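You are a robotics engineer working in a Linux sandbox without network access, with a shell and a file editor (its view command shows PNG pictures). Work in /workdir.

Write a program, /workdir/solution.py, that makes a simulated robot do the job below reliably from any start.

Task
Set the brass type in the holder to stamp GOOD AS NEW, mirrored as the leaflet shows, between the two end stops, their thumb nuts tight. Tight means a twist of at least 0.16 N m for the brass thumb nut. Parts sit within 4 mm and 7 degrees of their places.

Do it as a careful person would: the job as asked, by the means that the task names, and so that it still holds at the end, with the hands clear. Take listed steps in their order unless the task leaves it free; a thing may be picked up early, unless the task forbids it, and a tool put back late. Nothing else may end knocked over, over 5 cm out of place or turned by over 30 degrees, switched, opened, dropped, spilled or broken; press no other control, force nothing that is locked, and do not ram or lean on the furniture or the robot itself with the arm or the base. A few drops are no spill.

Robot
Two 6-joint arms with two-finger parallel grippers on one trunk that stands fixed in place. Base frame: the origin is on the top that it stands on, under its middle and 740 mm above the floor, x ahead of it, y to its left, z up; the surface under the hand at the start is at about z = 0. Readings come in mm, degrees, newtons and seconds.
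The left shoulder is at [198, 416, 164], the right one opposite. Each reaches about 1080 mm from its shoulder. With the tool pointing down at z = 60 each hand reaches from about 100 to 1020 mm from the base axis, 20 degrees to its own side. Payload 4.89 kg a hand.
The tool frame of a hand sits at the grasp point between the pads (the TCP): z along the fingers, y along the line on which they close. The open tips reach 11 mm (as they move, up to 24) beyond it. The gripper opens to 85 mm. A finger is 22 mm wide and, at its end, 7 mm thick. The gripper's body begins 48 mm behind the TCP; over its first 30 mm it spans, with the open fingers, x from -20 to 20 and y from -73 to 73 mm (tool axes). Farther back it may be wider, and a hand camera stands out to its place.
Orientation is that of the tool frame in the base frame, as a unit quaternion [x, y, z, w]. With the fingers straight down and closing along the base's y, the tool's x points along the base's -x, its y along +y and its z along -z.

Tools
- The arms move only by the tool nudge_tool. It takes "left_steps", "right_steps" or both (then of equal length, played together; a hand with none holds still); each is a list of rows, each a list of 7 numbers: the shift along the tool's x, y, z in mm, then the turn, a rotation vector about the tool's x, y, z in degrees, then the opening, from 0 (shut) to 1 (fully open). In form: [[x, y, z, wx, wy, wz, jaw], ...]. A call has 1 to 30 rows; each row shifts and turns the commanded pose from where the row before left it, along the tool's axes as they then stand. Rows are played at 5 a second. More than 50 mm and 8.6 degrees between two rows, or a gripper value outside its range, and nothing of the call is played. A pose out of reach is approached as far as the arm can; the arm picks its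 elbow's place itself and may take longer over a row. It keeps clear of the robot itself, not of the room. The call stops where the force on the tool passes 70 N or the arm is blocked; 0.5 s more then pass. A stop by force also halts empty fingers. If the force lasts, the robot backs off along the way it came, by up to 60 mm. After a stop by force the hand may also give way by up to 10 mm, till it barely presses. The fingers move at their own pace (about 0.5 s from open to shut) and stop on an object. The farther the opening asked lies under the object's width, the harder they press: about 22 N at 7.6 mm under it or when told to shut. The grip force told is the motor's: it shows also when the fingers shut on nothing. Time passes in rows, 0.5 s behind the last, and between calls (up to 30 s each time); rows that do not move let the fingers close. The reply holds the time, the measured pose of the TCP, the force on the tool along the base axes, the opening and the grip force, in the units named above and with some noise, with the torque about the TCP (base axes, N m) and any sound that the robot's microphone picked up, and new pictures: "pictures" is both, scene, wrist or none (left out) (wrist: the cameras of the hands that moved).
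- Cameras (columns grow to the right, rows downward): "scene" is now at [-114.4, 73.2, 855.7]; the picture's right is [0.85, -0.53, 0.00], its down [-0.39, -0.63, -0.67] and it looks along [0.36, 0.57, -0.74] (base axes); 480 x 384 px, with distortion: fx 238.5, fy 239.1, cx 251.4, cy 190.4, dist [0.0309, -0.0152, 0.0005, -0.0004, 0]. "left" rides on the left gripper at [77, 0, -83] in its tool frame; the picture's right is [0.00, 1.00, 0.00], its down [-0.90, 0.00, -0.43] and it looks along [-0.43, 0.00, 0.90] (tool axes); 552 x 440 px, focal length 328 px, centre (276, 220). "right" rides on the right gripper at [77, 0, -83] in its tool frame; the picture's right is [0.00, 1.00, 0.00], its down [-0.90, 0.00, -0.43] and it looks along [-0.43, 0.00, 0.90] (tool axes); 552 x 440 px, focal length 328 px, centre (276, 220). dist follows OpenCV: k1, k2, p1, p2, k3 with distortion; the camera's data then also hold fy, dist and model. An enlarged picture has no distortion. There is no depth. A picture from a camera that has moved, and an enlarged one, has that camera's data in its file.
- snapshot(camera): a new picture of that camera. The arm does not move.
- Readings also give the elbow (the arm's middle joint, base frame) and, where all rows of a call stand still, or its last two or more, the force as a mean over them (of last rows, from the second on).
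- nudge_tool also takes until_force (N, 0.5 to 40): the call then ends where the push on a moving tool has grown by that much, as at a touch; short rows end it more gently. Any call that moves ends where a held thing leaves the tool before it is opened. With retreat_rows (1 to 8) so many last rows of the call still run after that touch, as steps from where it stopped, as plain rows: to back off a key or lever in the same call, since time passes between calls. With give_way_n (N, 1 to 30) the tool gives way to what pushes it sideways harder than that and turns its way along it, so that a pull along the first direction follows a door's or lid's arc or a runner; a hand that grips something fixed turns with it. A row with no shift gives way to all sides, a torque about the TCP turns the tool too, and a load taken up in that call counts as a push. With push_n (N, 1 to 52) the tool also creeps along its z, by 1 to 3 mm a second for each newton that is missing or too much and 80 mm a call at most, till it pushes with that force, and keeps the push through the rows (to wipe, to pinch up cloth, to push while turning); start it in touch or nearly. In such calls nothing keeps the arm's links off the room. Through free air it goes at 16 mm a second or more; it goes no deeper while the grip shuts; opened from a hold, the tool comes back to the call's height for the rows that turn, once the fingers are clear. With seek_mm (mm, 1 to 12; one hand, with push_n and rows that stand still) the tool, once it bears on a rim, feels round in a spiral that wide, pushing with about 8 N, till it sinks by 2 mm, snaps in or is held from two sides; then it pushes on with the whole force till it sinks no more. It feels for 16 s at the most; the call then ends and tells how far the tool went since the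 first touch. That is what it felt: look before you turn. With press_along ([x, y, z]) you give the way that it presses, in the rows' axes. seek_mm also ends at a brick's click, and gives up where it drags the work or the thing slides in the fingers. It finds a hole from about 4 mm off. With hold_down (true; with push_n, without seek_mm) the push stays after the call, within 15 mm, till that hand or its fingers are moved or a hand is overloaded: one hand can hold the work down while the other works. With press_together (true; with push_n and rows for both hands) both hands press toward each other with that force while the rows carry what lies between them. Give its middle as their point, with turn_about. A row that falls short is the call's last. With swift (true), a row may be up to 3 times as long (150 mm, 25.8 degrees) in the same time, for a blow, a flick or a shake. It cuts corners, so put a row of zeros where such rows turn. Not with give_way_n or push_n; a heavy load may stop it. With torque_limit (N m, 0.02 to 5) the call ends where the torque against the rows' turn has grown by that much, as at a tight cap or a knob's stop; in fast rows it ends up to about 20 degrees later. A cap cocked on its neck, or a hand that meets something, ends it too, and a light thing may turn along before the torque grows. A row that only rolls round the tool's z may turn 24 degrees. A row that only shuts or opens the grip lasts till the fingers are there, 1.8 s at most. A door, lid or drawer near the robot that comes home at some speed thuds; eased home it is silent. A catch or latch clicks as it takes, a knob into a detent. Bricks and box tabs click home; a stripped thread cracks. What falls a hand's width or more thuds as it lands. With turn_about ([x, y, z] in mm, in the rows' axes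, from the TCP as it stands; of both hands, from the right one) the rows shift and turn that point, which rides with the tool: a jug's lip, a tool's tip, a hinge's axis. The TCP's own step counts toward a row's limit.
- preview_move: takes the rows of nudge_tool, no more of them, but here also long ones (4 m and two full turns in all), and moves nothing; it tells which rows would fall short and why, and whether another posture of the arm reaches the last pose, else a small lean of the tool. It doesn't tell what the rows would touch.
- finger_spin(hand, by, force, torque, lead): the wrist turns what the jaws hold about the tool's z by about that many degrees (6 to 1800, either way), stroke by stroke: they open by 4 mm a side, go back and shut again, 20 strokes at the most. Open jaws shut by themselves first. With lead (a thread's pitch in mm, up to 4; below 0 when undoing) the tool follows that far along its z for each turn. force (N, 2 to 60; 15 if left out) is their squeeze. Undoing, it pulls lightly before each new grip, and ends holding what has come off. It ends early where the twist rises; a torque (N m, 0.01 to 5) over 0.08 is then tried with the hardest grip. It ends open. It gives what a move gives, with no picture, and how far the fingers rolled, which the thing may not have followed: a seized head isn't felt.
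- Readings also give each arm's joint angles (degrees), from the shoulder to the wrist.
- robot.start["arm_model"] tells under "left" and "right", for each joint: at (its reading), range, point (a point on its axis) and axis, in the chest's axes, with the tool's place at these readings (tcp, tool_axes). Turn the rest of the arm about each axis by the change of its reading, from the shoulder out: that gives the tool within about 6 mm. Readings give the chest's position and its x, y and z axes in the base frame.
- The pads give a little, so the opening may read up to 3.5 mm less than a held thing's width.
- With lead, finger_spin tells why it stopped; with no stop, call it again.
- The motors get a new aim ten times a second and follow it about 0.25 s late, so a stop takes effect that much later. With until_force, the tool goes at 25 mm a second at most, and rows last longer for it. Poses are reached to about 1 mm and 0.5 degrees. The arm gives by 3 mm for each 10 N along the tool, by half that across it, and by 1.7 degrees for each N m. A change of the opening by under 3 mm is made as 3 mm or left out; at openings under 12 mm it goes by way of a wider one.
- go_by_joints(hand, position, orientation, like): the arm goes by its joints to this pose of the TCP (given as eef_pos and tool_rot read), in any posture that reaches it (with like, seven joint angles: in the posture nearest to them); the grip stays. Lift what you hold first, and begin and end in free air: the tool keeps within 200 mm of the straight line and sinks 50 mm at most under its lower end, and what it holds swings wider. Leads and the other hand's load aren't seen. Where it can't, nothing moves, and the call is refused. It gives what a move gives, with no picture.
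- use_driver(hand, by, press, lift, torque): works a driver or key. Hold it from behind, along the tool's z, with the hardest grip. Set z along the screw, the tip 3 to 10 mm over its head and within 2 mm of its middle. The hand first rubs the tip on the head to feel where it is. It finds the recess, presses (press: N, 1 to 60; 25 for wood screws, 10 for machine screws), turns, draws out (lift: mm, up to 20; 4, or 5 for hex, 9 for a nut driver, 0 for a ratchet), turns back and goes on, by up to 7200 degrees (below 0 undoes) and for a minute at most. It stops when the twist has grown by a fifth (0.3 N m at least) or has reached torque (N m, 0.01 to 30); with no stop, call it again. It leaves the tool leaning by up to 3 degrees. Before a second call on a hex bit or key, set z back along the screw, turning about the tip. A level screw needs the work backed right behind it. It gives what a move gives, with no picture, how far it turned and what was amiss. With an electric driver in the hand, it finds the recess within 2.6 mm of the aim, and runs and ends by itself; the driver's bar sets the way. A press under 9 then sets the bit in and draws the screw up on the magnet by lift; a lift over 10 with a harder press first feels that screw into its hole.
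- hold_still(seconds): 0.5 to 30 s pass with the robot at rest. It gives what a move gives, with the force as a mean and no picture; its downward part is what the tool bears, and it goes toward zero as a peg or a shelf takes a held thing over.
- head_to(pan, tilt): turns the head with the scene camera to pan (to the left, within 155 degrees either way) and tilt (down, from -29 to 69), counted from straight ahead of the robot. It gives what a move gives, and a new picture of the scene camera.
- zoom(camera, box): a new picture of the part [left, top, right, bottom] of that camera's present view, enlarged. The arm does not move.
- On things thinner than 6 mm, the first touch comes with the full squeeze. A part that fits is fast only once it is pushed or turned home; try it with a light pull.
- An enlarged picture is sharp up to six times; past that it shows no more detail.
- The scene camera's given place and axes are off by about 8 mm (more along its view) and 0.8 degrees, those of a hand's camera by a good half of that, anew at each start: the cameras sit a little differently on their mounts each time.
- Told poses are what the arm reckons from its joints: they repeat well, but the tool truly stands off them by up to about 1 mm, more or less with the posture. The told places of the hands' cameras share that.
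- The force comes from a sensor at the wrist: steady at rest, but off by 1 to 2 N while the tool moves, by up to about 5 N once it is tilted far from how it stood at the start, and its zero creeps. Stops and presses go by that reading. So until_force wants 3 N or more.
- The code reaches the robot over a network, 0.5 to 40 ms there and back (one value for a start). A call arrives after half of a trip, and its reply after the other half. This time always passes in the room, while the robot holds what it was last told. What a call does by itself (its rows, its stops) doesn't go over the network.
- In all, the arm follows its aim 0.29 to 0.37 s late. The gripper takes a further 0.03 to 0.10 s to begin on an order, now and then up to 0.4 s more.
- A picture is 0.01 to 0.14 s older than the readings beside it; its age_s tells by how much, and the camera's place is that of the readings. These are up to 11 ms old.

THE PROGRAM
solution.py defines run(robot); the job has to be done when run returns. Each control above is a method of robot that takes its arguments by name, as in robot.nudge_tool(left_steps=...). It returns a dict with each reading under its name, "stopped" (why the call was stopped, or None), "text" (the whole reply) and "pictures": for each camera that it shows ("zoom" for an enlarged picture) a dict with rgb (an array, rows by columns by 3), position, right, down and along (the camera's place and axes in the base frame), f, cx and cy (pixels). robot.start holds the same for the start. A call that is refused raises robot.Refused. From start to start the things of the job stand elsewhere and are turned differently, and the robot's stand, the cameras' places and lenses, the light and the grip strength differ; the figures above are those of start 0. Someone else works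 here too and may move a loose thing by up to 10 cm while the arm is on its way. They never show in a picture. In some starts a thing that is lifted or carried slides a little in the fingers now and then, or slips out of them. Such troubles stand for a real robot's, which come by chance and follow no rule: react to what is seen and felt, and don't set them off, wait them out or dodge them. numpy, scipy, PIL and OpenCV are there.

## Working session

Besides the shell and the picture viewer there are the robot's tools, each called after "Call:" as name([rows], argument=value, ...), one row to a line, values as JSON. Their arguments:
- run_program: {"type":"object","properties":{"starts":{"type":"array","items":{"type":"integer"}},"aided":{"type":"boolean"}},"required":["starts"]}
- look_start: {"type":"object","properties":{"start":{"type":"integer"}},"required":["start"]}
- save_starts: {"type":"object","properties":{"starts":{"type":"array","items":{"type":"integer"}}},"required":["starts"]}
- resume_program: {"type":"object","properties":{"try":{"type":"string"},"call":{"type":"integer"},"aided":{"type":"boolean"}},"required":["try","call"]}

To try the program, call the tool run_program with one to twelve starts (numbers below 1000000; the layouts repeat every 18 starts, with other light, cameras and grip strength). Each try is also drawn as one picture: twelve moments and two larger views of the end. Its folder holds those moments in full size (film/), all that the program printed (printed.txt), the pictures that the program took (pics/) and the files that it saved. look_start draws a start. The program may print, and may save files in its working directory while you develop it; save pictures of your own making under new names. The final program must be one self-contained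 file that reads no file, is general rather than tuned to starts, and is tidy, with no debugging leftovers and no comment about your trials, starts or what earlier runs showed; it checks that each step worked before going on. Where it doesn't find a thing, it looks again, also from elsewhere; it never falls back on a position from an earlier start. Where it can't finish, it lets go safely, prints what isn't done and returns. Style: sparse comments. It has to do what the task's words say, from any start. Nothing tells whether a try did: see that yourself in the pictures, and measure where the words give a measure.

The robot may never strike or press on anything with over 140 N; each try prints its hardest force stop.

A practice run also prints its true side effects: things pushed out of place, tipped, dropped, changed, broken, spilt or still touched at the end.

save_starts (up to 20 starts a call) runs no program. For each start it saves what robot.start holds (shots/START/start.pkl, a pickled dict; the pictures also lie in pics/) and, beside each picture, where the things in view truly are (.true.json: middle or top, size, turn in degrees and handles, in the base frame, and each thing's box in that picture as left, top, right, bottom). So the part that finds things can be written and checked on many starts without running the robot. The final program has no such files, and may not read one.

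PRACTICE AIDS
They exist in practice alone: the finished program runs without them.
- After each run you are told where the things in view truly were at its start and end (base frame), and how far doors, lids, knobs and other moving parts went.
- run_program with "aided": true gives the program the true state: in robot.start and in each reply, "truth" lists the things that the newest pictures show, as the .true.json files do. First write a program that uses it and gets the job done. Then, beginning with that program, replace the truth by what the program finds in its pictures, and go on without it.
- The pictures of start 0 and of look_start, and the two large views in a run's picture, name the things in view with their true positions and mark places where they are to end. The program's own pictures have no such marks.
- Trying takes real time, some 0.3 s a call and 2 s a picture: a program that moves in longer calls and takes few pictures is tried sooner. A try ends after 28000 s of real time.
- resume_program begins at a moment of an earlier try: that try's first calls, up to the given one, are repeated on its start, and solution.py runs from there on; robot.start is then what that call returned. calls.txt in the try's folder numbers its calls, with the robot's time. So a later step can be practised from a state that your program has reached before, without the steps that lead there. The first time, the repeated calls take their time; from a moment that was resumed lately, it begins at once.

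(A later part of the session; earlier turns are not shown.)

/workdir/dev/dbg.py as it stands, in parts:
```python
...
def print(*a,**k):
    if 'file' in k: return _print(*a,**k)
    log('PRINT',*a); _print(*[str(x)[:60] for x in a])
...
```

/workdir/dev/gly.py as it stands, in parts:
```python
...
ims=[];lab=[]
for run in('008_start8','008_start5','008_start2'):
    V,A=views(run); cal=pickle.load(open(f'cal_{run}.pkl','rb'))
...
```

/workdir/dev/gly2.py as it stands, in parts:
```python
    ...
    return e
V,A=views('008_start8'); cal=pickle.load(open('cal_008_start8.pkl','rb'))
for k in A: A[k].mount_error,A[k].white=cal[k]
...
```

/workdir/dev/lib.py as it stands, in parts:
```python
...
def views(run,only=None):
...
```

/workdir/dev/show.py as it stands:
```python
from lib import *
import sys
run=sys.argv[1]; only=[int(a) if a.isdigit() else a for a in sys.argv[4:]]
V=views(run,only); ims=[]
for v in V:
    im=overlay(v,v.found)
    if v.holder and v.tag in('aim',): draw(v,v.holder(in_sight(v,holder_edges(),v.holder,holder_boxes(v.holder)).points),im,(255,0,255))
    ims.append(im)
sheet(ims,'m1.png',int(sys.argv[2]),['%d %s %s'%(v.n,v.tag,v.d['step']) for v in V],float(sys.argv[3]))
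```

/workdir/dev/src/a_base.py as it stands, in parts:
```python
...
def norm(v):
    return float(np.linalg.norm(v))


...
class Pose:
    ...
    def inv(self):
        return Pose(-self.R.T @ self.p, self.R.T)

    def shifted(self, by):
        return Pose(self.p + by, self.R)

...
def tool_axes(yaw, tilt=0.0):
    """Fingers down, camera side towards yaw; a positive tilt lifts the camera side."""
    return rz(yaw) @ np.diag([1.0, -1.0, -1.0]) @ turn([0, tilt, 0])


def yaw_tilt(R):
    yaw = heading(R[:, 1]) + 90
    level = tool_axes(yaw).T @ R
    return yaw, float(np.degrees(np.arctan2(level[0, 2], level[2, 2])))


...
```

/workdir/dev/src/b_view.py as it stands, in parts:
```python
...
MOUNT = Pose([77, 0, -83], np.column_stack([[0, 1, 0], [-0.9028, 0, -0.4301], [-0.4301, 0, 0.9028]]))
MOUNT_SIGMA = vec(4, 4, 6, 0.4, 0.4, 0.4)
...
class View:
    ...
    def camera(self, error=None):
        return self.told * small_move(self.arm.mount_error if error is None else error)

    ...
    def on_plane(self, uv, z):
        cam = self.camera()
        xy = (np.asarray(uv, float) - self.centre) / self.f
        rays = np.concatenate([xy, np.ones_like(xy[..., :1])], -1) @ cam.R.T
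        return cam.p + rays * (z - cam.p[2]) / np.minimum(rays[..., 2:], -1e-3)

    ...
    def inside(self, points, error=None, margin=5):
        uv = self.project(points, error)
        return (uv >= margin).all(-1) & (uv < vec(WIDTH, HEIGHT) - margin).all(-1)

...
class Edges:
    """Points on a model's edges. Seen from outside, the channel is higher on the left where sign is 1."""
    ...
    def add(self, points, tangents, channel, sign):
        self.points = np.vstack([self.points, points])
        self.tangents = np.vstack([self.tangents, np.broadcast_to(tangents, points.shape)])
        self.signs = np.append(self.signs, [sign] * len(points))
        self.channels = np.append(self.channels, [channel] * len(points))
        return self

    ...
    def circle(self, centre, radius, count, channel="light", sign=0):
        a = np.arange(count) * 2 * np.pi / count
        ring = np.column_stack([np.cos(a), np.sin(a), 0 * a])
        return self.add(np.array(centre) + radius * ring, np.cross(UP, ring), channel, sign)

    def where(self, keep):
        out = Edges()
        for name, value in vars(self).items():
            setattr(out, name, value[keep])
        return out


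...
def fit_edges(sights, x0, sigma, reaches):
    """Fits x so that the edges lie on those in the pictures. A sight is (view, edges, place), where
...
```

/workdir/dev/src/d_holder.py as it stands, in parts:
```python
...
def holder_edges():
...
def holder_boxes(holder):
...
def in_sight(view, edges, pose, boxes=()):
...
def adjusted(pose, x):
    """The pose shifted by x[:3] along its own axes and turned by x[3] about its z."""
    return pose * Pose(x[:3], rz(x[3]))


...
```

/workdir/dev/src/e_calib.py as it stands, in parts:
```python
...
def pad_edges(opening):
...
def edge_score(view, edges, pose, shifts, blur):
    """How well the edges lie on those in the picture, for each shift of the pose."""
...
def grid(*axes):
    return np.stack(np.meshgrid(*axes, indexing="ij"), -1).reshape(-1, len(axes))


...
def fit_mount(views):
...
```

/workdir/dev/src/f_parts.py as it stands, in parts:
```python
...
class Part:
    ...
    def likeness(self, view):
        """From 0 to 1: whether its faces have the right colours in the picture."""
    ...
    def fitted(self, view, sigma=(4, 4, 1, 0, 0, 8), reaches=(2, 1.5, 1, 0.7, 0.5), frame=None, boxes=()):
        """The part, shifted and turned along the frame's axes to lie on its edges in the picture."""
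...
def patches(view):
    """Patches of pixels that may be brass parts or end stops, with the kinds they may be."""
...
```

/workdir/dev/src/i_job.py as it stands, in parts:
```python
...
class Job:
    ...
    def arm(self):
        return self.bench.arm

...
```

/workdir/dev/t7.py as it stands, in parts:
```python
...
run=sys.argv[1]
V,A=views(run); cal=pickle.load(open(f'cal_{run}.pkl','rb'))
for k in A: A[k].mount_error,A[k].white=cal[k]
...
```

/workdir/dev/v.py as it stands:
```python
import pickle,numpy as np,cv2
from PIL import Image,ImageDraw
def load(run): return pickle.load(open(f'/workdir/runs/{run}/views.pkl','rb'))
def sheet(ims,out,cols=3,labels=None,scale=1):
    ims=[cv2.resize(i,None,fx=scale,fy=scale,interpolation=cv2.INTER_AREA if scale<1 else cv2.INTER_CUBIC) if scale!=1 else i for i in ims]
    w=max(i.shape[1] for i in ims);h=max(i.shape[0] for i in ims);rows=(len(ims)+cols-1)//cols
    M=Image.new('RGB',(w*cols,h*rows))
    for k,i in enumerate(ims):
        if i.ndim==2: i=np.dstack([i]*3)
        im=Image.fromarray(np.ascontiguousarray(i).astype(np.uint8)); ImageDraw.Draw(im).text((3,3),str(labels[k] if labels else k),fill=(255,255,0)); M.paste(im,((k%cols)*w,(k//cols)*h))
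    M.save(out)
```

```bash
cd /workdir; for s in 2 8; do grep -v "^left_\|^right_\|survey" runs/010_start$s/log.txt | cut -c1-330 | awk '/== step 2/{n=1} n{c++} c<22' | grep -v "^chest\|^head\|^$" | head -85; echo; done
```

```text
  12 parked left
  19 mount right [-0.64, -2.67, -6.68, -0.27, -0.28, -0.25] 1.0
  23 holder True [261.1 100.1   0. ] -0.1
  46 parked right
  60 mount left [-0.68, 5.62, 3.16, 0.23, 0.19, 0.23] 1.0
  66 == step 0stop
  66 plan left  (360.0,-17.5,30.1|198,0.0) 33.0 -> (260.9,-20.2,52.1|90,0.0) 
  72 look v36 stop(360.0,-17.5,5.0|-252 h11 s0.86) -> stop(355.6,-17.8,3.5|-252 h11 s0.85)
  72 plan left  (355.6,-17.8,30.1|198,0.0) 33.0 -> (260.9,-20.2,52.1|90,0.0) 
  75    move [-0.1, -0.7, -0.4] 47.1 False [-0.5 -0.3  0. ]
  77    move [-0.1, -0.1, 0.5] 30.1 False [0.3 0.1 0.1]
  80 took 20.9 [-0.1 -0.  25.1]
  84 held [-3.3  0.  26.5] s0.90 [-3.2  0.   1.4 -0.   0.2  0. ]
  84 FAILED refit_holder the holder is not clearly seen
  84 PRINT the holder is not clearly seen
  99    move [0.4, -0.6, 3.2] 28.2 True [ 0.1  0.5 -0.3]
 100 released (181.6,96.4,31.5|-90,0.2)
 102 plan left  (181.4,99.6,30.1|-90,0.0) 33.0 -> (260.9,-20.2,52.1|90,0.0) 
 103 look v39 stop(181.4,99.6,4.8|-180 h11 s0.90) -> stop(180.6,97.4,4.0|-180 h11 s0.79)
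 103 plan left  (180.6,97.4,30.1|270,0.0) 33.0 -> (260.9,-20.2,52.1|90,0.0) 
 106    move [-0.6, 0.3, -0.1] 47.1 False [0.2 0.6 0.4]
 108    move [0.5, 0.0, 0.4] 30.1 False [ 0.1 -0.4  0.5]
 111 took 20.9 [ 0.1  0.  25.1]
 117 STOP stopped in row 29 (left hand): the held thing left the tool; the commanded pose is now the measured one
 117 PRINT the stop slipped out of the fingers
 124 plan left  (304.3,-106.3,38.1|143,0.0) 33.0 -> (260.9,-20.2,52.1|270,0.0) 
 128 look v48 stop(304.3,-106.3,13.0|-127 h11 s0.76) -> stop(305.1,-106.2,11.1|-126 h11 s0.78)
 128 plan left  (305.1,-106.2,38.1|144,0.0) 33.0 -> (260.9,-20.2,52.1|270,0.0) 
 131    move [-0.4, 0.2, -0.4] 55.1 False [-0.3  0.9  0.2]
 133    move [-0.4, 0.1, 0.6] 38.1 False [0.3 0.2 0.6]
 136 took 20.9 [-0.3  0.  25.3]
 141 held [-1.9  0.1 25.7] s0.80 [-1.6  0.1  0.4  0.   1.4  0.2]
 141 holder v49 [258.   98.6   0. ] 0.0 share 0.93 [-3.1 -1.5 -1.5  0.1]
 142    move [-0.5, 0.0, -0.2] 84.2 False [-0.3  0.8 -0.8]
 144    move [0.4, 0.3, 0.5] 78.2 False [-0.7  0.  -0.2]
 145    move [0.5, 0.8, 16.9] 55.7 True [-0.2  1.1 -1.2]
 145 lower 19.4 [ 0.5  0.8 19.4] [-0.2  1.1 -1.2]
 166 PRINT t: 165.7
 168 released (257.7,-22.8,53.0|270,-0.5)
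 169    move [-0.7, 0.6, -1.8] 78.0 False [ 0.1  0.  -0.4]
 170 check v50 True stop(257.0,-23.0,28.5|-0 h11 s0.76) [-0.9 -1.3  1.  -0.   0.  -0.5]
 170 == step 1nut
 170 plan left  (329.8,152.9,26.8|192,0.0) 34.5 -> (260.8,-33.2,59.8|270,0.0) 
 174 look v52 nut(329.8,152.9,5.5|12 h11 s0.53) -> None
 174 plan left  (342.2,58.1,26.8|168,0.0) 34.5 -> (260.8,-33.2,59.8|270,0.0) 
 176 look v54 nut(342.2,58.1,5.6|78 h11 s0.49) -> None
 176 plan left  (328.7,151.0,26.8|180,0.0) 34.5 -> (260.8,-33.2,59.8|270,0.0) 
 179 look v56 nut(328.7,151.0,5.5|60 h11 s0.50) -> nut(341.9,58.5,5.6|42 h11 s0.51)
 179 plan left  (341.9,58.5,26.8|192,0.0) 34.5 -> (260.8,-33.2,59.8|270,0.0) 
 179 plan left  (341.9,58.5,26.8|192,0.0) 34.5 -> (260.8,-33.2,59.8|270,0.0) 
 182 look v58 nut(341.9,58.5,5.6|42 h11 s0.51) -> nut(342.2,57.3,5.6|48 h11 s0.50)
 182 plan left  (342.2,57.3,26.8|198,0.0) 34.5 -> (260.8,-33.2,59.8|270,0.0) 
 185    move [0.3, -0.4, -0.3] 43.8 False [-0.2 -0.2  0.6]
 187    move [-0.6, 0.4, -0.0] 26.8 False [0.4 0.1 0.1]
 190 took 23.2 [-0.4 -0.  21.4]
 194 held [ 0.2  0.  17. ] s0.97 [ 0.5  0.  -4.4 -0.  -1.5 -0. ]
 194 holder v59 [258.1  98.6   0. ] 0.0 share 0.95 [ 0.1  0.  -1.4  0. ]
 195    move [-0.1, 0.1, 0.4] 75.5 False [-0.1  0.5 -0.3]
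 196    move [-0.0, 0.3, 0.3] 69.5 False [0.2 0.7 0.8]
 197    move [0.1, 0.3, 8.3] 61.5 True [0.2 0.4 1. ]
 197 lower 4.3 [0.1 0.3 4.3] [0.2 0.4 1. ]
 197 PRINT nut contact 14.3
 203 STOP stopped in row 3 (left hand): it sank and bears again, or is held from two sides; the commanded pose is now the measured one
 203 PRINT t: 203.2
 203 PRINT nut seek [ 0.4 -1.1 10.2]
 267 PRINT [0.1 1.4 6. ] t: 267.2
fingers rolled: 1190.0
strokes: 7
 328 PRINT [0.1 1.2 2.9] t: 327.7
fingers rolled: 900.0
strokes: 6
 350 STOP the twist at the wrist rose to the torque asked for
 350 PRINT [0.4 0.9 2.8] t: 350.2
fingers rolled: 79.0
strokes: 3
stopped: the twist at the wrist rose to the torque asked for
 351    move [0.1, 0.3, 0.2] 83.3 False [ 0.4  0.4 -0.7]
 359 check v60 False nut(258.4,-35.0,38.7|0 h11 s0.34) [ 0.3 -0.4  0.2  0.  -0.  -0. ]
 359 PRINT check failed
 359 == step 2G
 359 plan left  (272.5,332.4,44.3|93,0.0) 33.0 -> (260.9,17.7,58.3|90,0.0) 
 366 look v61 G(272.7,329.4,19.6|3 h23 s0.92) -> G(273.8,330.5,18.9|3 h23 s1.06)
 366 plan left  (273.7,333.5,44.3|93,0.0) 33.0 -> (260.9,17.7,58.3|90,0.0) 
 366 bar left (273.7,333.5,44.3|93,0.0)
 366 plan left  (273.7,333.5,44.3|-87,0.0) 33.0 -> (260.9,17.7,58.3|270,0.0) 

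  13 parked left
  20 mount right [-1.55, -0.66, -8.54, 0.05, -0.21, -0.08] 1.0
  24 holder True [260.9 101.4   0. ] 0.1
  45 parked right
  61 mount left [-0.28, -2.44, 6.25, 0.12, 0.0, 0.1] 1.0
  67 == step 0stop
  67 plan left  (429.1,0.8,30.1|68,0.0) 33.0 -> (261.1,-18.9,52.1|90,0.0) 
  73 look v36 stop(429.1,0.8,5.1|-22 h11 s0.95) -> stop(426.8,-2.3,4.3|-22 h11 s0.79)
  73 plan left  (426.8,-2.3,30.1|68,0.0) 33.0 -> (261.1,-18.9,52.1|90,0.0) 
  76    move [-0.3, -0.3, 0.0] 47.1 False [ 0.   0.6 -0.1]
  78    move [0.1, -0.4, 0.5] 30.1 False [ 0.5  0.2 -0.1]
  81 took 20.8 [ 0.2 -0.  25.2]
  83 held [ 0.3  0.  26.6] s0.96 [ 0.1  0.   1.4  0.  -0.4 -0. ]
  83 holder v37 [258.7  99.4   0. ] -0.0 share 0.90 [-2.2 -2.  -0.8 -0.1]
  85    move [-0.1, 0.1, -0.1] 79.1 False [ 0.7  0.6 -1. ]
  88    move [-0.0, -0.6, -1.0] 56.6 False [ 0.3  0.8 -0.4]
  90    move [-0.0, -0.2, 2.9] 50.1 True [ 0.2 -0.2  1. ]
  90 lower -1.1 [-0.  -0.2 -1.1] [ 0.2 -0.2  1. ]
  92 released (258.6,-21.6,53.0|90,0.6)
  93    move [0.1, 0.2, -0.1] 78.0 False [ 0.7  0.2 -0.4]
  94 check v38 True stop(257.9,-20.9,28.0|1 h11 s0.61) [-0.7  0.   0.5 -0.  -0.   1. ]
  94 == step 1nut
 133 plan left  (405.5,118.7,26.8|192,0.0) 34.5 -> (261.1,-31.9,59.8|-90,0.0) 
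 137 look v76 nut(405.5,118.7,5.6|12 h11 s0.57) -> None
 137 plan left  (355.0,178.7,26.8|168,0.0) 34.5 -> (261.1,-31.9,59.8|-90,0.0) 
 139 look v78 nut(355.0,178.7,5.5|78 h11 s0.44) -> None
 139 plan left  (404.4,119.0,26.8|198,0.0) 34.5 -> (261.1,-31.9,59.8|-90,0.0) 
 142 look v80 nut(404.4,119.0,5.6|-102 h11 s0.47) -> nut(404.6,118.7,5.6|-84 h11 s0.55)
 142 plan left  (404.6,118.7,26.8|186,0.0) 34.5 -> (261.1,-31.9,59.8|-90,0.0) 
 145    move [0.3, 0.6, 0.4] 43.8 False [0.6 0.6 0.2]
 147    move [-0.4, -0.0, -0.0] 26.8 False [-0.1  0.6  0.3]
 150 took 23.2 [-0.3  0.  21.4]
 154 held [ 2.3 -0.  17.4] s0.96 [ 2.6 -0.  -4.  -0.  -1.9 -0. ]
 154 holder v81 [258.8  99.5   0. ] 0.0 share 0.94 [ 0.1  0.1 -1.   0.1]
 155    move [-0.6, 0.4, 0.2] 75.8 False [-0.7  0.9  0. ]
 156    move [-0.4, -0.4, 0.3] 69.8 False [ 0.3  0.7 -0.6]
 157    move [-0.4, -0.4, 7.9] 61.8 True [0.3 0.6 0.1]
 157 lower 3.9 [-0.4 -0.4  3.9] [0.3 0.6 0.1]
 157 PRINT nut contact 13.9
 165 STOP stopped in row 3 (left hand): it sank and bears again, or is held from two sides; the commanded pose is now the measured one
 165 PRINT t: 164.6
 165 PRINT nut seek [-0.1 -2.1  9.1]
 227 PRINT [ 0.1 -2.   4.9] t: 226.6
fingers rolled: 1190.0
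strokes: 7
 286 PRINT [ 0.2 -2.2  3.5] t: 285.6
fingers rolled: 900.0
strokes: 6
 307 STOP the twist at the wrist rose to the torque asked for
 307 PRINT [ 0.1 -2.5  3.8] t: 307.1
fingers rolled: 81.0
strokes: 3
stopped: the twist at the wrist rose to the torque asked for
 308    move [-0.3, 0.0, 0.0] 84.6 False [ 0.6  0.5 -0.5]
 316 check v82 False nut(258.7,-33.8,38.6|0 h11 s0.23) [-0.2  0.   0.1  0.   0.  -0. ]
 316 PRINT check failed
 316 == step 2G
 316 plan left  (315.3,338.2,44.3|86,0.0) 33.0 -> (261.0,19.0,58.3|90,0.0) 
 324 look v83 G(315.1,335.2,19.4|-4 h23 s1.10) -> G(314.6,335.1,19.4|-3 h23 s1.06)
 324 plan left  (314.8,338.1,44.3|87,0.0) 33.0 -> (261.0,19.0,58.3|90,0.0) 
 326    move [-1.1, -0.5, -0.1] 73.3 False [ 0.7  0.7 -0.2]
 329    move [0.9, 0.5, 0.4] 44.3 False [0.3 0.6 0.5]
 332 took 20.8 [-3.5 -0.  25.3]
 336 FAILED refit_held the G is not clearly seen in the fingers
 336 PRINT the G is not clearly seen in the fingers
 350    move [0.4, -0.7, 4.0] 32.8 True [0.1 1.3 0.1]
 352 released (366.4,47.2,36.8|-90,0.0)
 353 plan left  (366.5,47.8,36.3|-90,0.0) 33.0 -> (261.0,19.0,58.3|90,0.0) 
 354 look v86 G(366.5,50.8,11.5|-180 h23 s1.06) -> G(366.0,49.6,11.1|-180 h23 s1.00)
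 354 plan left  (366.0,46.6,36.3|270,0.0) 33.0 -> (261.0,19.0,58.3|90,0.0) 
 357    move [-0.5, 0.0, 0.3] 65.3 False [ 0.8  0.6 -0.7]
 359    move [-0.4, -0.1, 0.1] 36.3 False [ 0.4  0.6 -0.2]
 362 took 20.8 [-3.1 -0.  25. ]
 370 FAILED refit_held the G is not clearly seen in the fingers
 370 PRINT the G is not clearly seen in the fingers
 384    move [-0.8, 0.1, 4.2] 32.5 True [0.9 0.2 0.7]
 386 released (340.2,23.5,36.6|-90,0.2)
```

```bash
cd /workdir/dev; python3 show.py 010_start2 4 .75 37 48 49 50 51 58 59 60 61 62 63 64
```

```text
(no output)
```

View /workdir/dev/m1.png

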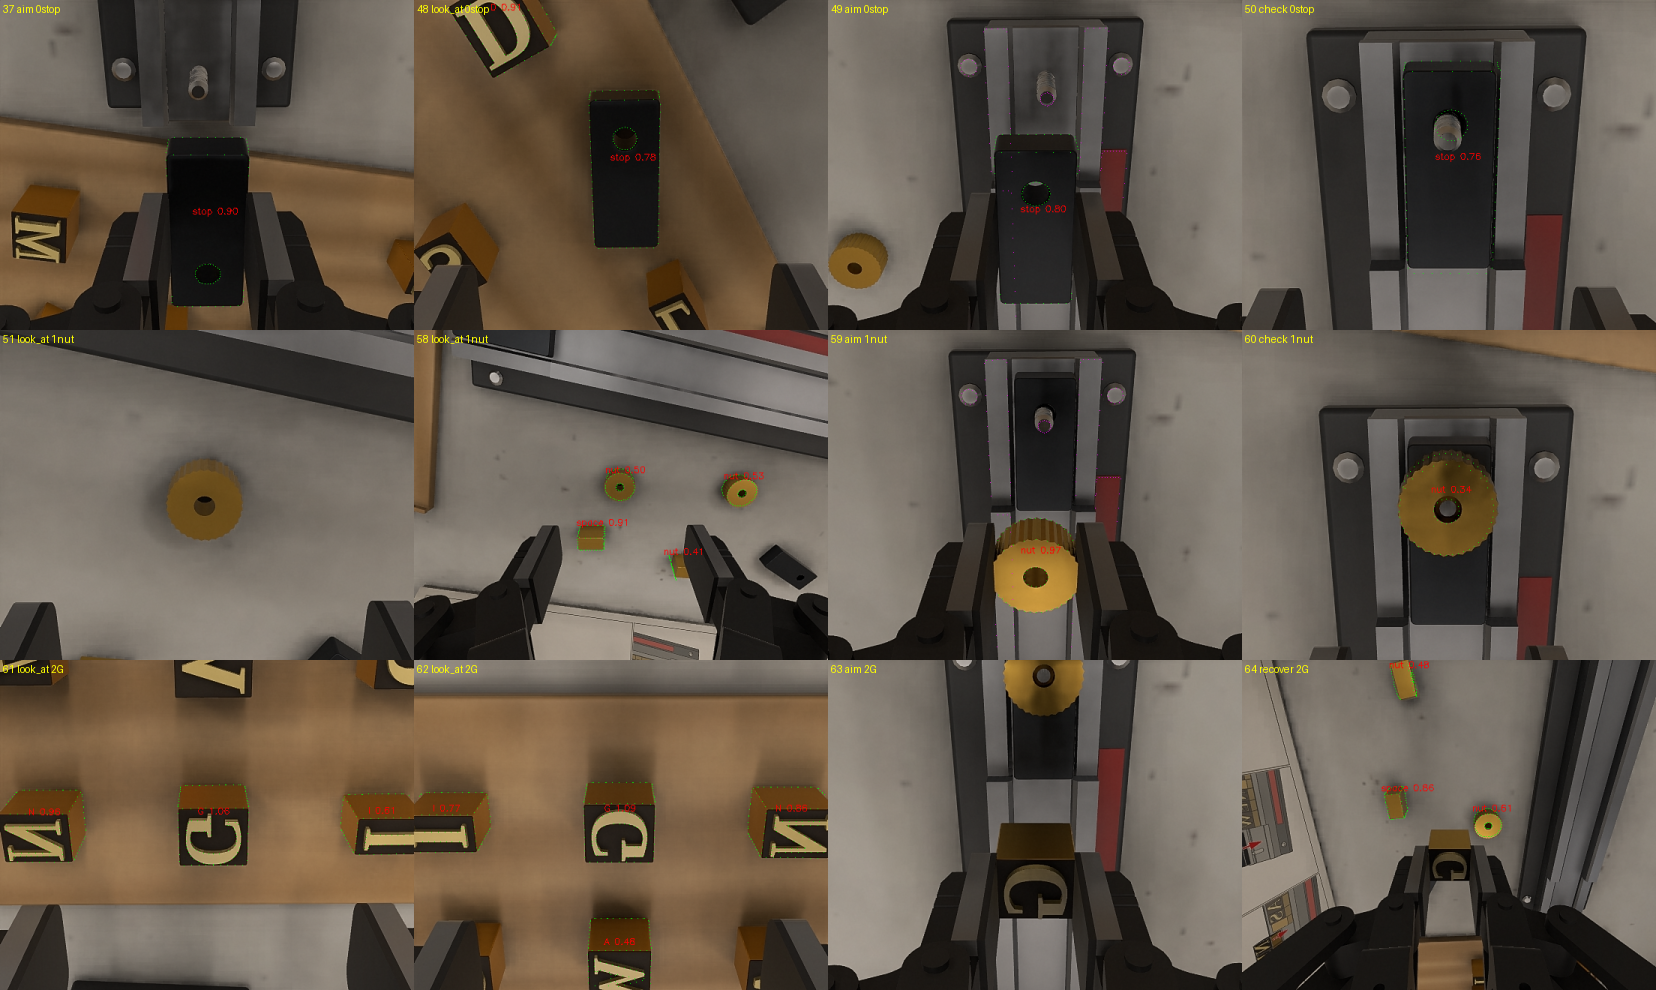

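```bash
cd /workdir/dev; cat > t8.py <<'E'
from lib import *
np.set_printoptions(precision=2,suppress=True,linewidth=200)
for run in('009','010_start2','010_start8'):
  V=views(run,['calibrate'])
  for side in('left','right'):
    W=[v for v in V if v.arm.side==side and v.f>400][:3]
    x0,_=fit_mount(W)
    class T:
        def __init__(s,v,b): s.v=v; s.b=b
        def __call__(s,P): P=np.array(P); P[:,1]+=np.sign(P[:,1])*s.b/2; return s.v.tool(P)
    for mode in(0,1):
        sights=[(v,pad_edges(v.opening).where(v.inside(v.tool(pad_edges(v.opening).points),x0)),lambda x,v=v:(T(v,x[6]+(x[7] if v.opening>60 else 0)),x)) for v in W]
        x,sh=fit_edges(sights,np.r_[x0[:3],0,0,0,0,0],np.r_[MOUNT_SIGMA,2,2*mode+.001],(1,.7,.5,.4,.3,.3))
        print(run,side,[v.opening for v in W][1:],x0 if not mode else '',x,round(sh,2))
for run,ids in(('010_start2',[63]),('010_start8',[84])):
  for v in views(run,['aim']):
    if v.d['step']!='2G': continue
    for yaw in(90,270):
      for dx in(3,-3):
        p=Part('G',v.tool*Pose([dx,0,25.],tool_axes(yaw).T)); q=p.fitted(v,(2.5,.3,1.5,.3,5,.5),frame=v.tool.R); L=q.likeness(v)
        if L>.1: print(run,v.n,v.arm.side,(v.tool.inv()*q.pose).p,'share %.2f like %.2f'%(q.score/L,L))
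E
python3 t8.py
```

```text
009 left [85.2, 30.0] [-2.97 -1.28  9.18 -0.17 -0.1  -0.05] [-2.96 -1.24  9.23 -0.15 -0.1  -0.05 -0.04  0.  ] 0.99
009 left [85.2, 30.0]  [-2.97 -1.25  9.22 -0.16 -0.1  -0.05 -0.04  0.01] 0.99
009 right [85.2, 30.5] [ 2.8   0.42 11.34 -0.33 -0.16 -0.31] [ 2.71  0.65 11.62 -0.25 -0.13 -0.33 -0.36  0.  ] 0.99
009 right [85.2, 30.5]  [ 2.72  0.55 11.54 -0.29 -0.13 -0.32 -0.32  0.1 ] 0.99
010_start2 left [85.1, 30.4] [-0.68  5.62  3.16  0.23  0.19  0.23] [-0.56  5.86  3.46  0.33  0.14  0.25 -0.34  0.  ] 0.99
010_start2 left [85.1, 30.4]  [-0.58  5.54  3.11  0.2   0.15  0.25 -0.25  0.34] 0.99
010_start2 right [85.1, 30.4] [-0.64 -2.67 -6.68 -0.27 -0.28 -0.25] [-0.63 -2.72 -6.89 -0.26 -0.28 -0.24  0.17 -0.  ] 0.97
010_start2 right [85.1, 30.4]  [-0.61 -2.63 -6.8  -0.23 -0.29 -0.24  0.15 -0.09] 0.97
010_start8 left [85.2, 30.0] [-0.28 -2.44  6.25  0.12  0.    0.1 ] [-0.29 -2.49  6.18  0.11  0.01  0.1   0.07 -0.  ] 1.0
010_start8 left [85.2, 30.0]  [-0.29 -2.45  6.22  0.12  0.01  0.1   0.06 -0.04] 1.0
010_start8 right [85.2, 29.5] [-1.55 -0.66 -8.54  0.05 -0.21 -0.08] [-1.28 -0.89 -8.87 -0.   -0.32 -0.03  0.33 -0.  ] 0.97
010_start8 right [85.2, 29.5]  [-1.11 -0.6  -8.58  0.09 -0.38  0.    0.26 -0.29] 0.97
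010_start2 63 left [ 1.4  -0.04 26.86] share 0.88 like 0.44
010_start2 66 left [ 0.71 -0.02 24.51] share 0.61 like 0.11
010_start2 66 left [ 0.86 -0.02 24.51] share 0.91 like 0.49
010_start2 69 left [ 0.97 -0.01 24.27] share 0.62 like 0.10
010_start2 69 left [ 1.11 -0.02 24.26] share 0.92 like 0.49
010_start2 72 left [ 1.23  0.01 25.21] share 0.66 like 0.10
010_start2 72 left [ 1.31 -0.01 25.31] share 0.91 like 0.46
010_start2 75 left [ 1.29 -0.01 24.7 ] share 0.92 like 0.47
010_start2 78 left [ 0.69 -0.01 25.26] share 0.89 like 0.45
010_start2 81 left [ 0.58  0.01 25.24] share 0.65 like 0.10
010_start2 81 left [ 0.79 -0.02 25.09] share 0.92 like 0.46
010_start8 84 left [-2.6   0.04 24.56] share 0.82 like 0.49
010_start8 84 left [-2.49  0.01 25.12] share 0.57 like 0.17
010_start8 87 left [-3.48  0.03 24.39] share 0.92 like 0.44
010_start8 87 left [-3.23 -0.02 24.67] share 0.50 like 0.14
010_start8 90 left [-3.5   0.03 24.54] share 0.93 like 0.45
010_start8 90 left [-3.19 -0.01 24.76] share 0.56 like 0.15
010_start8 93 left [-3.51  0.03 23.89] share 0.88 like 0.42
010_start8 93 left [-3.43 -0.01 24.43] share 0.53 like 0.16
010_start8 96 left [-2.9   0.04 24.64] share 0.81 like 0.47
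010_start8 99 left [-2.84  0.05 24.69] share 0.91 like 0.45
010_start8 99 left [-2.47  0.03 24.39] share 0.54 like 0.11
```

```bash
cd /workdir/dev; cat > t9.py <<'E'
from lib import *
np.set_printoptions(precision=1,suppress=True,linewidth=200)
for run,H0 in(('008_start8',(259.5,100)),('008_start5',(308.5,100)),('008_start2',(258,100))):
    V=views(run,['cal']); cal=pickle.load(open(f'cal_{run}.pkl','rb'))
    for side in cal:
        out=[]
        for v in V:
            if v.arm.side!=side: continue
            v.arm.mount_error,v.arm.white=cal[side]; H=Pose([*H0,0]); E=in_sight(v,holder_edges(),H,holder_boxes(H))
            sh=grid(np.arange(-5,5.1,1),np.arange(-5,5.1,1),[0]); H=H.shifted(sh[edge_score(v,E,H,sh,1).argmax()])
            x,s=fit_edges([(v,E,lambda x:(adjusted(H,x),None))],np.zeros(4),[5,5,5,1],(2,1.5,1,.8,.6,.6))
            out.append('%.0f:%s'%(norm(v.camera().p-H.p),adjusted(H,x).p-[*H0,0]))
        print(run,side,*out)
for run in('010_start2','010_start8'):
  for v in views(run,['look_at']):
    if v.d['step']=='1nut' and v.f>500:
        p=v.expected[0]; uv=[u for u,k in patches(v) if 'nut' in k][0]
        c=v.on_plane(uv.mean(0),5.5); r=[]
        for z in(11,):
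            E=Edges().circle([0,0,z],11.4,96,'yellow',1); eye=v.camera().p-c; E=E.where(E.points[:,:2]@eye[:2]<100)
            E2=Edges().circle([0,0,0],11.4,96,'yellow',1); E2=E2.where(E2.points[:,:2]@eye[:2]>200); E.add(E2.points,E2.tangents,'yellow',1)
            class T:
                def __init__(s,x): s.x=x
                def __call__(s,P): return np.array(P)*[1+s.x[2]/11.4,1+s.x[2]/11.4,1+s.x[3]/11]+[c[0]+s.x[0],c[1]+s.x[1],0]
            x,s=fit_edges([(v,E,lambda x:(T(x),None))],np.zeros(4),[3,3,2,2],(1.5,1,.8,.6)); print(run,'nut r %.2f h %.2f'%(11.4+x[2],11+x[3]),round(s,2))
E
python3 t9.py
```

```text
008_start8 left 318:[-0.4 -0.4 -0.7] 279:[-0.8 -0.5 -1.1] 280:[-0.5 -0.8 -0.3] 277:[-0.6 -0.5 -0.5] 279:[-0.8 -0.7 -0.5] 259:[-0.3 -0.8 -0.8] 220:[-0.7 -0.8 -0.7] 219:[-0.9 -0.6 -0.9] 228:[-0.4 -0.5 -1.3] 226:[-0.5 -0.7 -1. ]
008_start8 right 337:[0.9 0.7 1.5] 296:[1.3 0.2 1. ] 296:[1.5 0.3 1.2] 294:[0.4 0.5 1.1] 296:[0.4 0.3 0.8] 295:[ 0.4 -0.2  1.1] 276:[1.  0.8 0.6] 236:[ 1.  -0.6 -0.3] 238:[1.1 0.  0.7] 242:[0.8 0.6 0.3] 242:[1.5 0.4 0.8]
008_start5 left 317:[ 0.1  0.9 -0.5] 278:[-0.1  1.  -1. ] 276:[ 0.5  0.2 -0.5] 274:[ 0.   0.5 -0.9] 275:[ 0.   0.8 -0.7] 276:[ 0.3  0.5 -0.3] 255:[ 0.5  0.4 -0.7] 218:[-0.   0.4 -0.5] 216:[ 0.1  0.7 -0.5] 225:[ 0.3  0.7 -0.9] 228:[ 0.2  0.6 -1. ]
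008_start5 right 318:[-0.8 -1.5  1.7] 278:[-0.  -1.5  1.2] 275:[-0.1 -1.9  1.3] 274:[-0.5 -1.9  1. ] 276:[-0.1 -2.5  1.7] 276:[-0.1 -2.   1.5] 256:[-0.2 -1.7  1.2] 219:[-0.1 -3.3  1. ] 216:[-0.2 -0.5 -0.2] 223:[-0.2 -1.6  1. ] 231:[-0.3 -1.7  1.1]
008_start2 left 317:[-1.8  0.2 -1.8] 275:[-0.4  1.9 -1.9] 275:[-1.4  1.4  0.2] 275:[-0.9 -0.7 -2. ] 277:[-0.2 -1.3 -1.5] 254:[-2.1  0.  -0.7] 216:[-0.4 -2.2 -0.9] 216:[-0.   1.8 -1.2] 227:[-1.4  0.  -2.4] 224:[-1.6 -0.2 -2.1]
008_start2 right 328:[1.8 0.1 1.5] 285:[2.4 0.2 1.4] 285:[2.5 0.2 1.3] 286:[ 2.  -0.3  1.7] 285:[ 2.4 -0.5  1.5] 285:[ 2.5 -0.6  1.5] 265:[2.5 0.3 1.1] 227:[2.5 0.2 1.5] 236:[ 2.4 -0.3  1.1] 234:[2.2 0.1 1. ]
010_start2 nut r 11.73 h 10.75 1.0
010_start2 nut r 11.75 h 10.73 1.0
010_start2 nut r 11.74 h 10.73 1.0
010_start2 nut r 11.74 h 10.76 1.0
010_start8 nut r 11.80 h 10.81 1.0
010_start8 nut r 11.79 h 10.84 1.0
010_start8 nut r 11.80 h 10.82 1.0
```

```bash
cd /workdir; grep -h "took\|plan left.*|\|STOP" runs/010_start2/log.txt | grep -v plan | cut -c1-120; tail -32 runs/010_start8/log.txt | grep -v "^ *\(File\|~\|\^\)" | cut -c1-150|head -14; grep -n "stopped\|sound" runs/010_start2/log.txt | head; sed -n 1,400p runs/010_start2/calls.txt | grep -n -i "spin" | cut -c1-250
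```

```text
  80 took 20.9 [-0.1 -0.  25.1]
 111 took 20.9 [ 0.1  0.  25.1]
 117 STOP stopped in row 29 (left hand): the held thing left the tool; the commanded pose is now the measured one
 136 took 20.9 [-0.3  0.  25.3]
 190 took 23.2 [-0.4 -0.  21.4]
 203 STOP stopped in row 3 (left hand): it sank and bears again, or is held from two sides; the commanded pose is now th
 350 STOP the twist at the wrist rose to the torque asked for
 382 took 21.3 [ 3.4  0.  28.1]
 406 took 20.9 [ 2.8  0.  24.8]
 428 took 20.9 [ 3.   0.  24.4]
 451 took 20.9 [ 3.2  0.  25.5]
 474 took 20.9 [ 3.   0.  24.8]
 496 took 20.9 [ 2.7  0.  25.5]
 518 took 21.3 [ 2.6  0.  25.7]
    raise Failed(f"the {self.side} arm fell short of {poses[-1].p.round()}: {stopped}")
<run_path>.Failed: the left arm fell short of [391. 107. 120.]: stopped in row 13 (left hand): the held thing left the tool; the commanded pose is now

During handling of the above exception, another exception occurred:

Traceback (most recent call last):
25: 117 STOP stopped in row 29 (left hand): the held thing left the tool; the commanded pose is now the measured one
75: 203 STOP stopped in row 3 (left hand): it sank and bears again, or is held from two sides; the commanded pose is now the measured one
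160:stopped: the twist at the wrist rose to the torque asked for
176:176 267.2 s finger_spin
177:177 327.7 s finger_spin
178:178 350.2 s finger_spin
```

```bash
cd /workdir/dev; cat > t9.py <<'E'
from lib import *
np.set_printoptions(precision=2,suppress=True,linewidth=200)
for run in('008_start8','008_start5','008_start2'):
    for v in views(run,['touch']): print(run,v.arm.side,v.tool.p,np.round(yaw_tilt(v.tool.R),2))
for s in (0,2,5,8):
    d=pickle.load(open(f'/workdir/shots/{s}/start.pkl','rb'))
    for side in('left','right'):
        p=d['pictures'][side]; T=Pose(d[side+'_eef_pos'],Rotation.from_quat(d[side+'_tool_rot']).as_matrix())
        C=T.inv()*Pose(p['position'],np.column_stack([p[k] for k in('right','down','along')])); print(s,side,C.p,np.degrees(Rotation.from_matrix(MOUNT.R.T@C.R).as_rotvec()))
E
python3 t9.py; grep -B3 "382 took" ../runs/010_start2/log.txt
```

```text
008_start8 left [189.09  97.6   23.19] [-89.8   -0.07]
008_start8 right [190.8  100.06  24.66] [-89.77   0.03]
008_start5 left [234.2  105.76  23.36] [-89.95  -0.04]
008_start5 right [234.29 103.82  25.22] [-89.6   -0.09]
008_start2 left [181.8   96.26  22.38] [269.68   0.16]
008_start2 right [183.05  98.78  25.26] [269.84  -0.19]
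0 left [ 77.6  -0.5 -81.9] [-0.01  0.04 -0.07]
0 right [ 75.27  -0.05 -84.05] [-0.07 -0.   -0.06]
2 left [ 79.03  -0.6  -81.18] [-0.07 -0.01  0.03]
2 right [ 75.83   0.12 -84.05] [ 0.04 -0.03  0.03]
5 left [ 77.1   1.3 -81.9] [-0.02 -0.05  0.06]
5 right [ 77.9  -1.4 -84.5] [-0.   -0.03  0.02]
8 left [ 77.2  -0.7 -82.2] [-0.01  0.03  0.01]
8 right [ 75.57   0.62 -83.85] [-0.08  0.02 -0.03]
 374 plan left  (274.0,330.4,44.3|-87,0.0) 33.0 -> (260.9,17.7,58.3|270,0.0) 
 377    move [-0.2, 0.2, 0.1] 73.3 False [0.1 0.4 0.4]
 378    move [0.3, 0.4, 3.2] 44.3 False [0.3 0.2 0.2]
 382 took 21.3 [ 3.4  0.  28.1]
```

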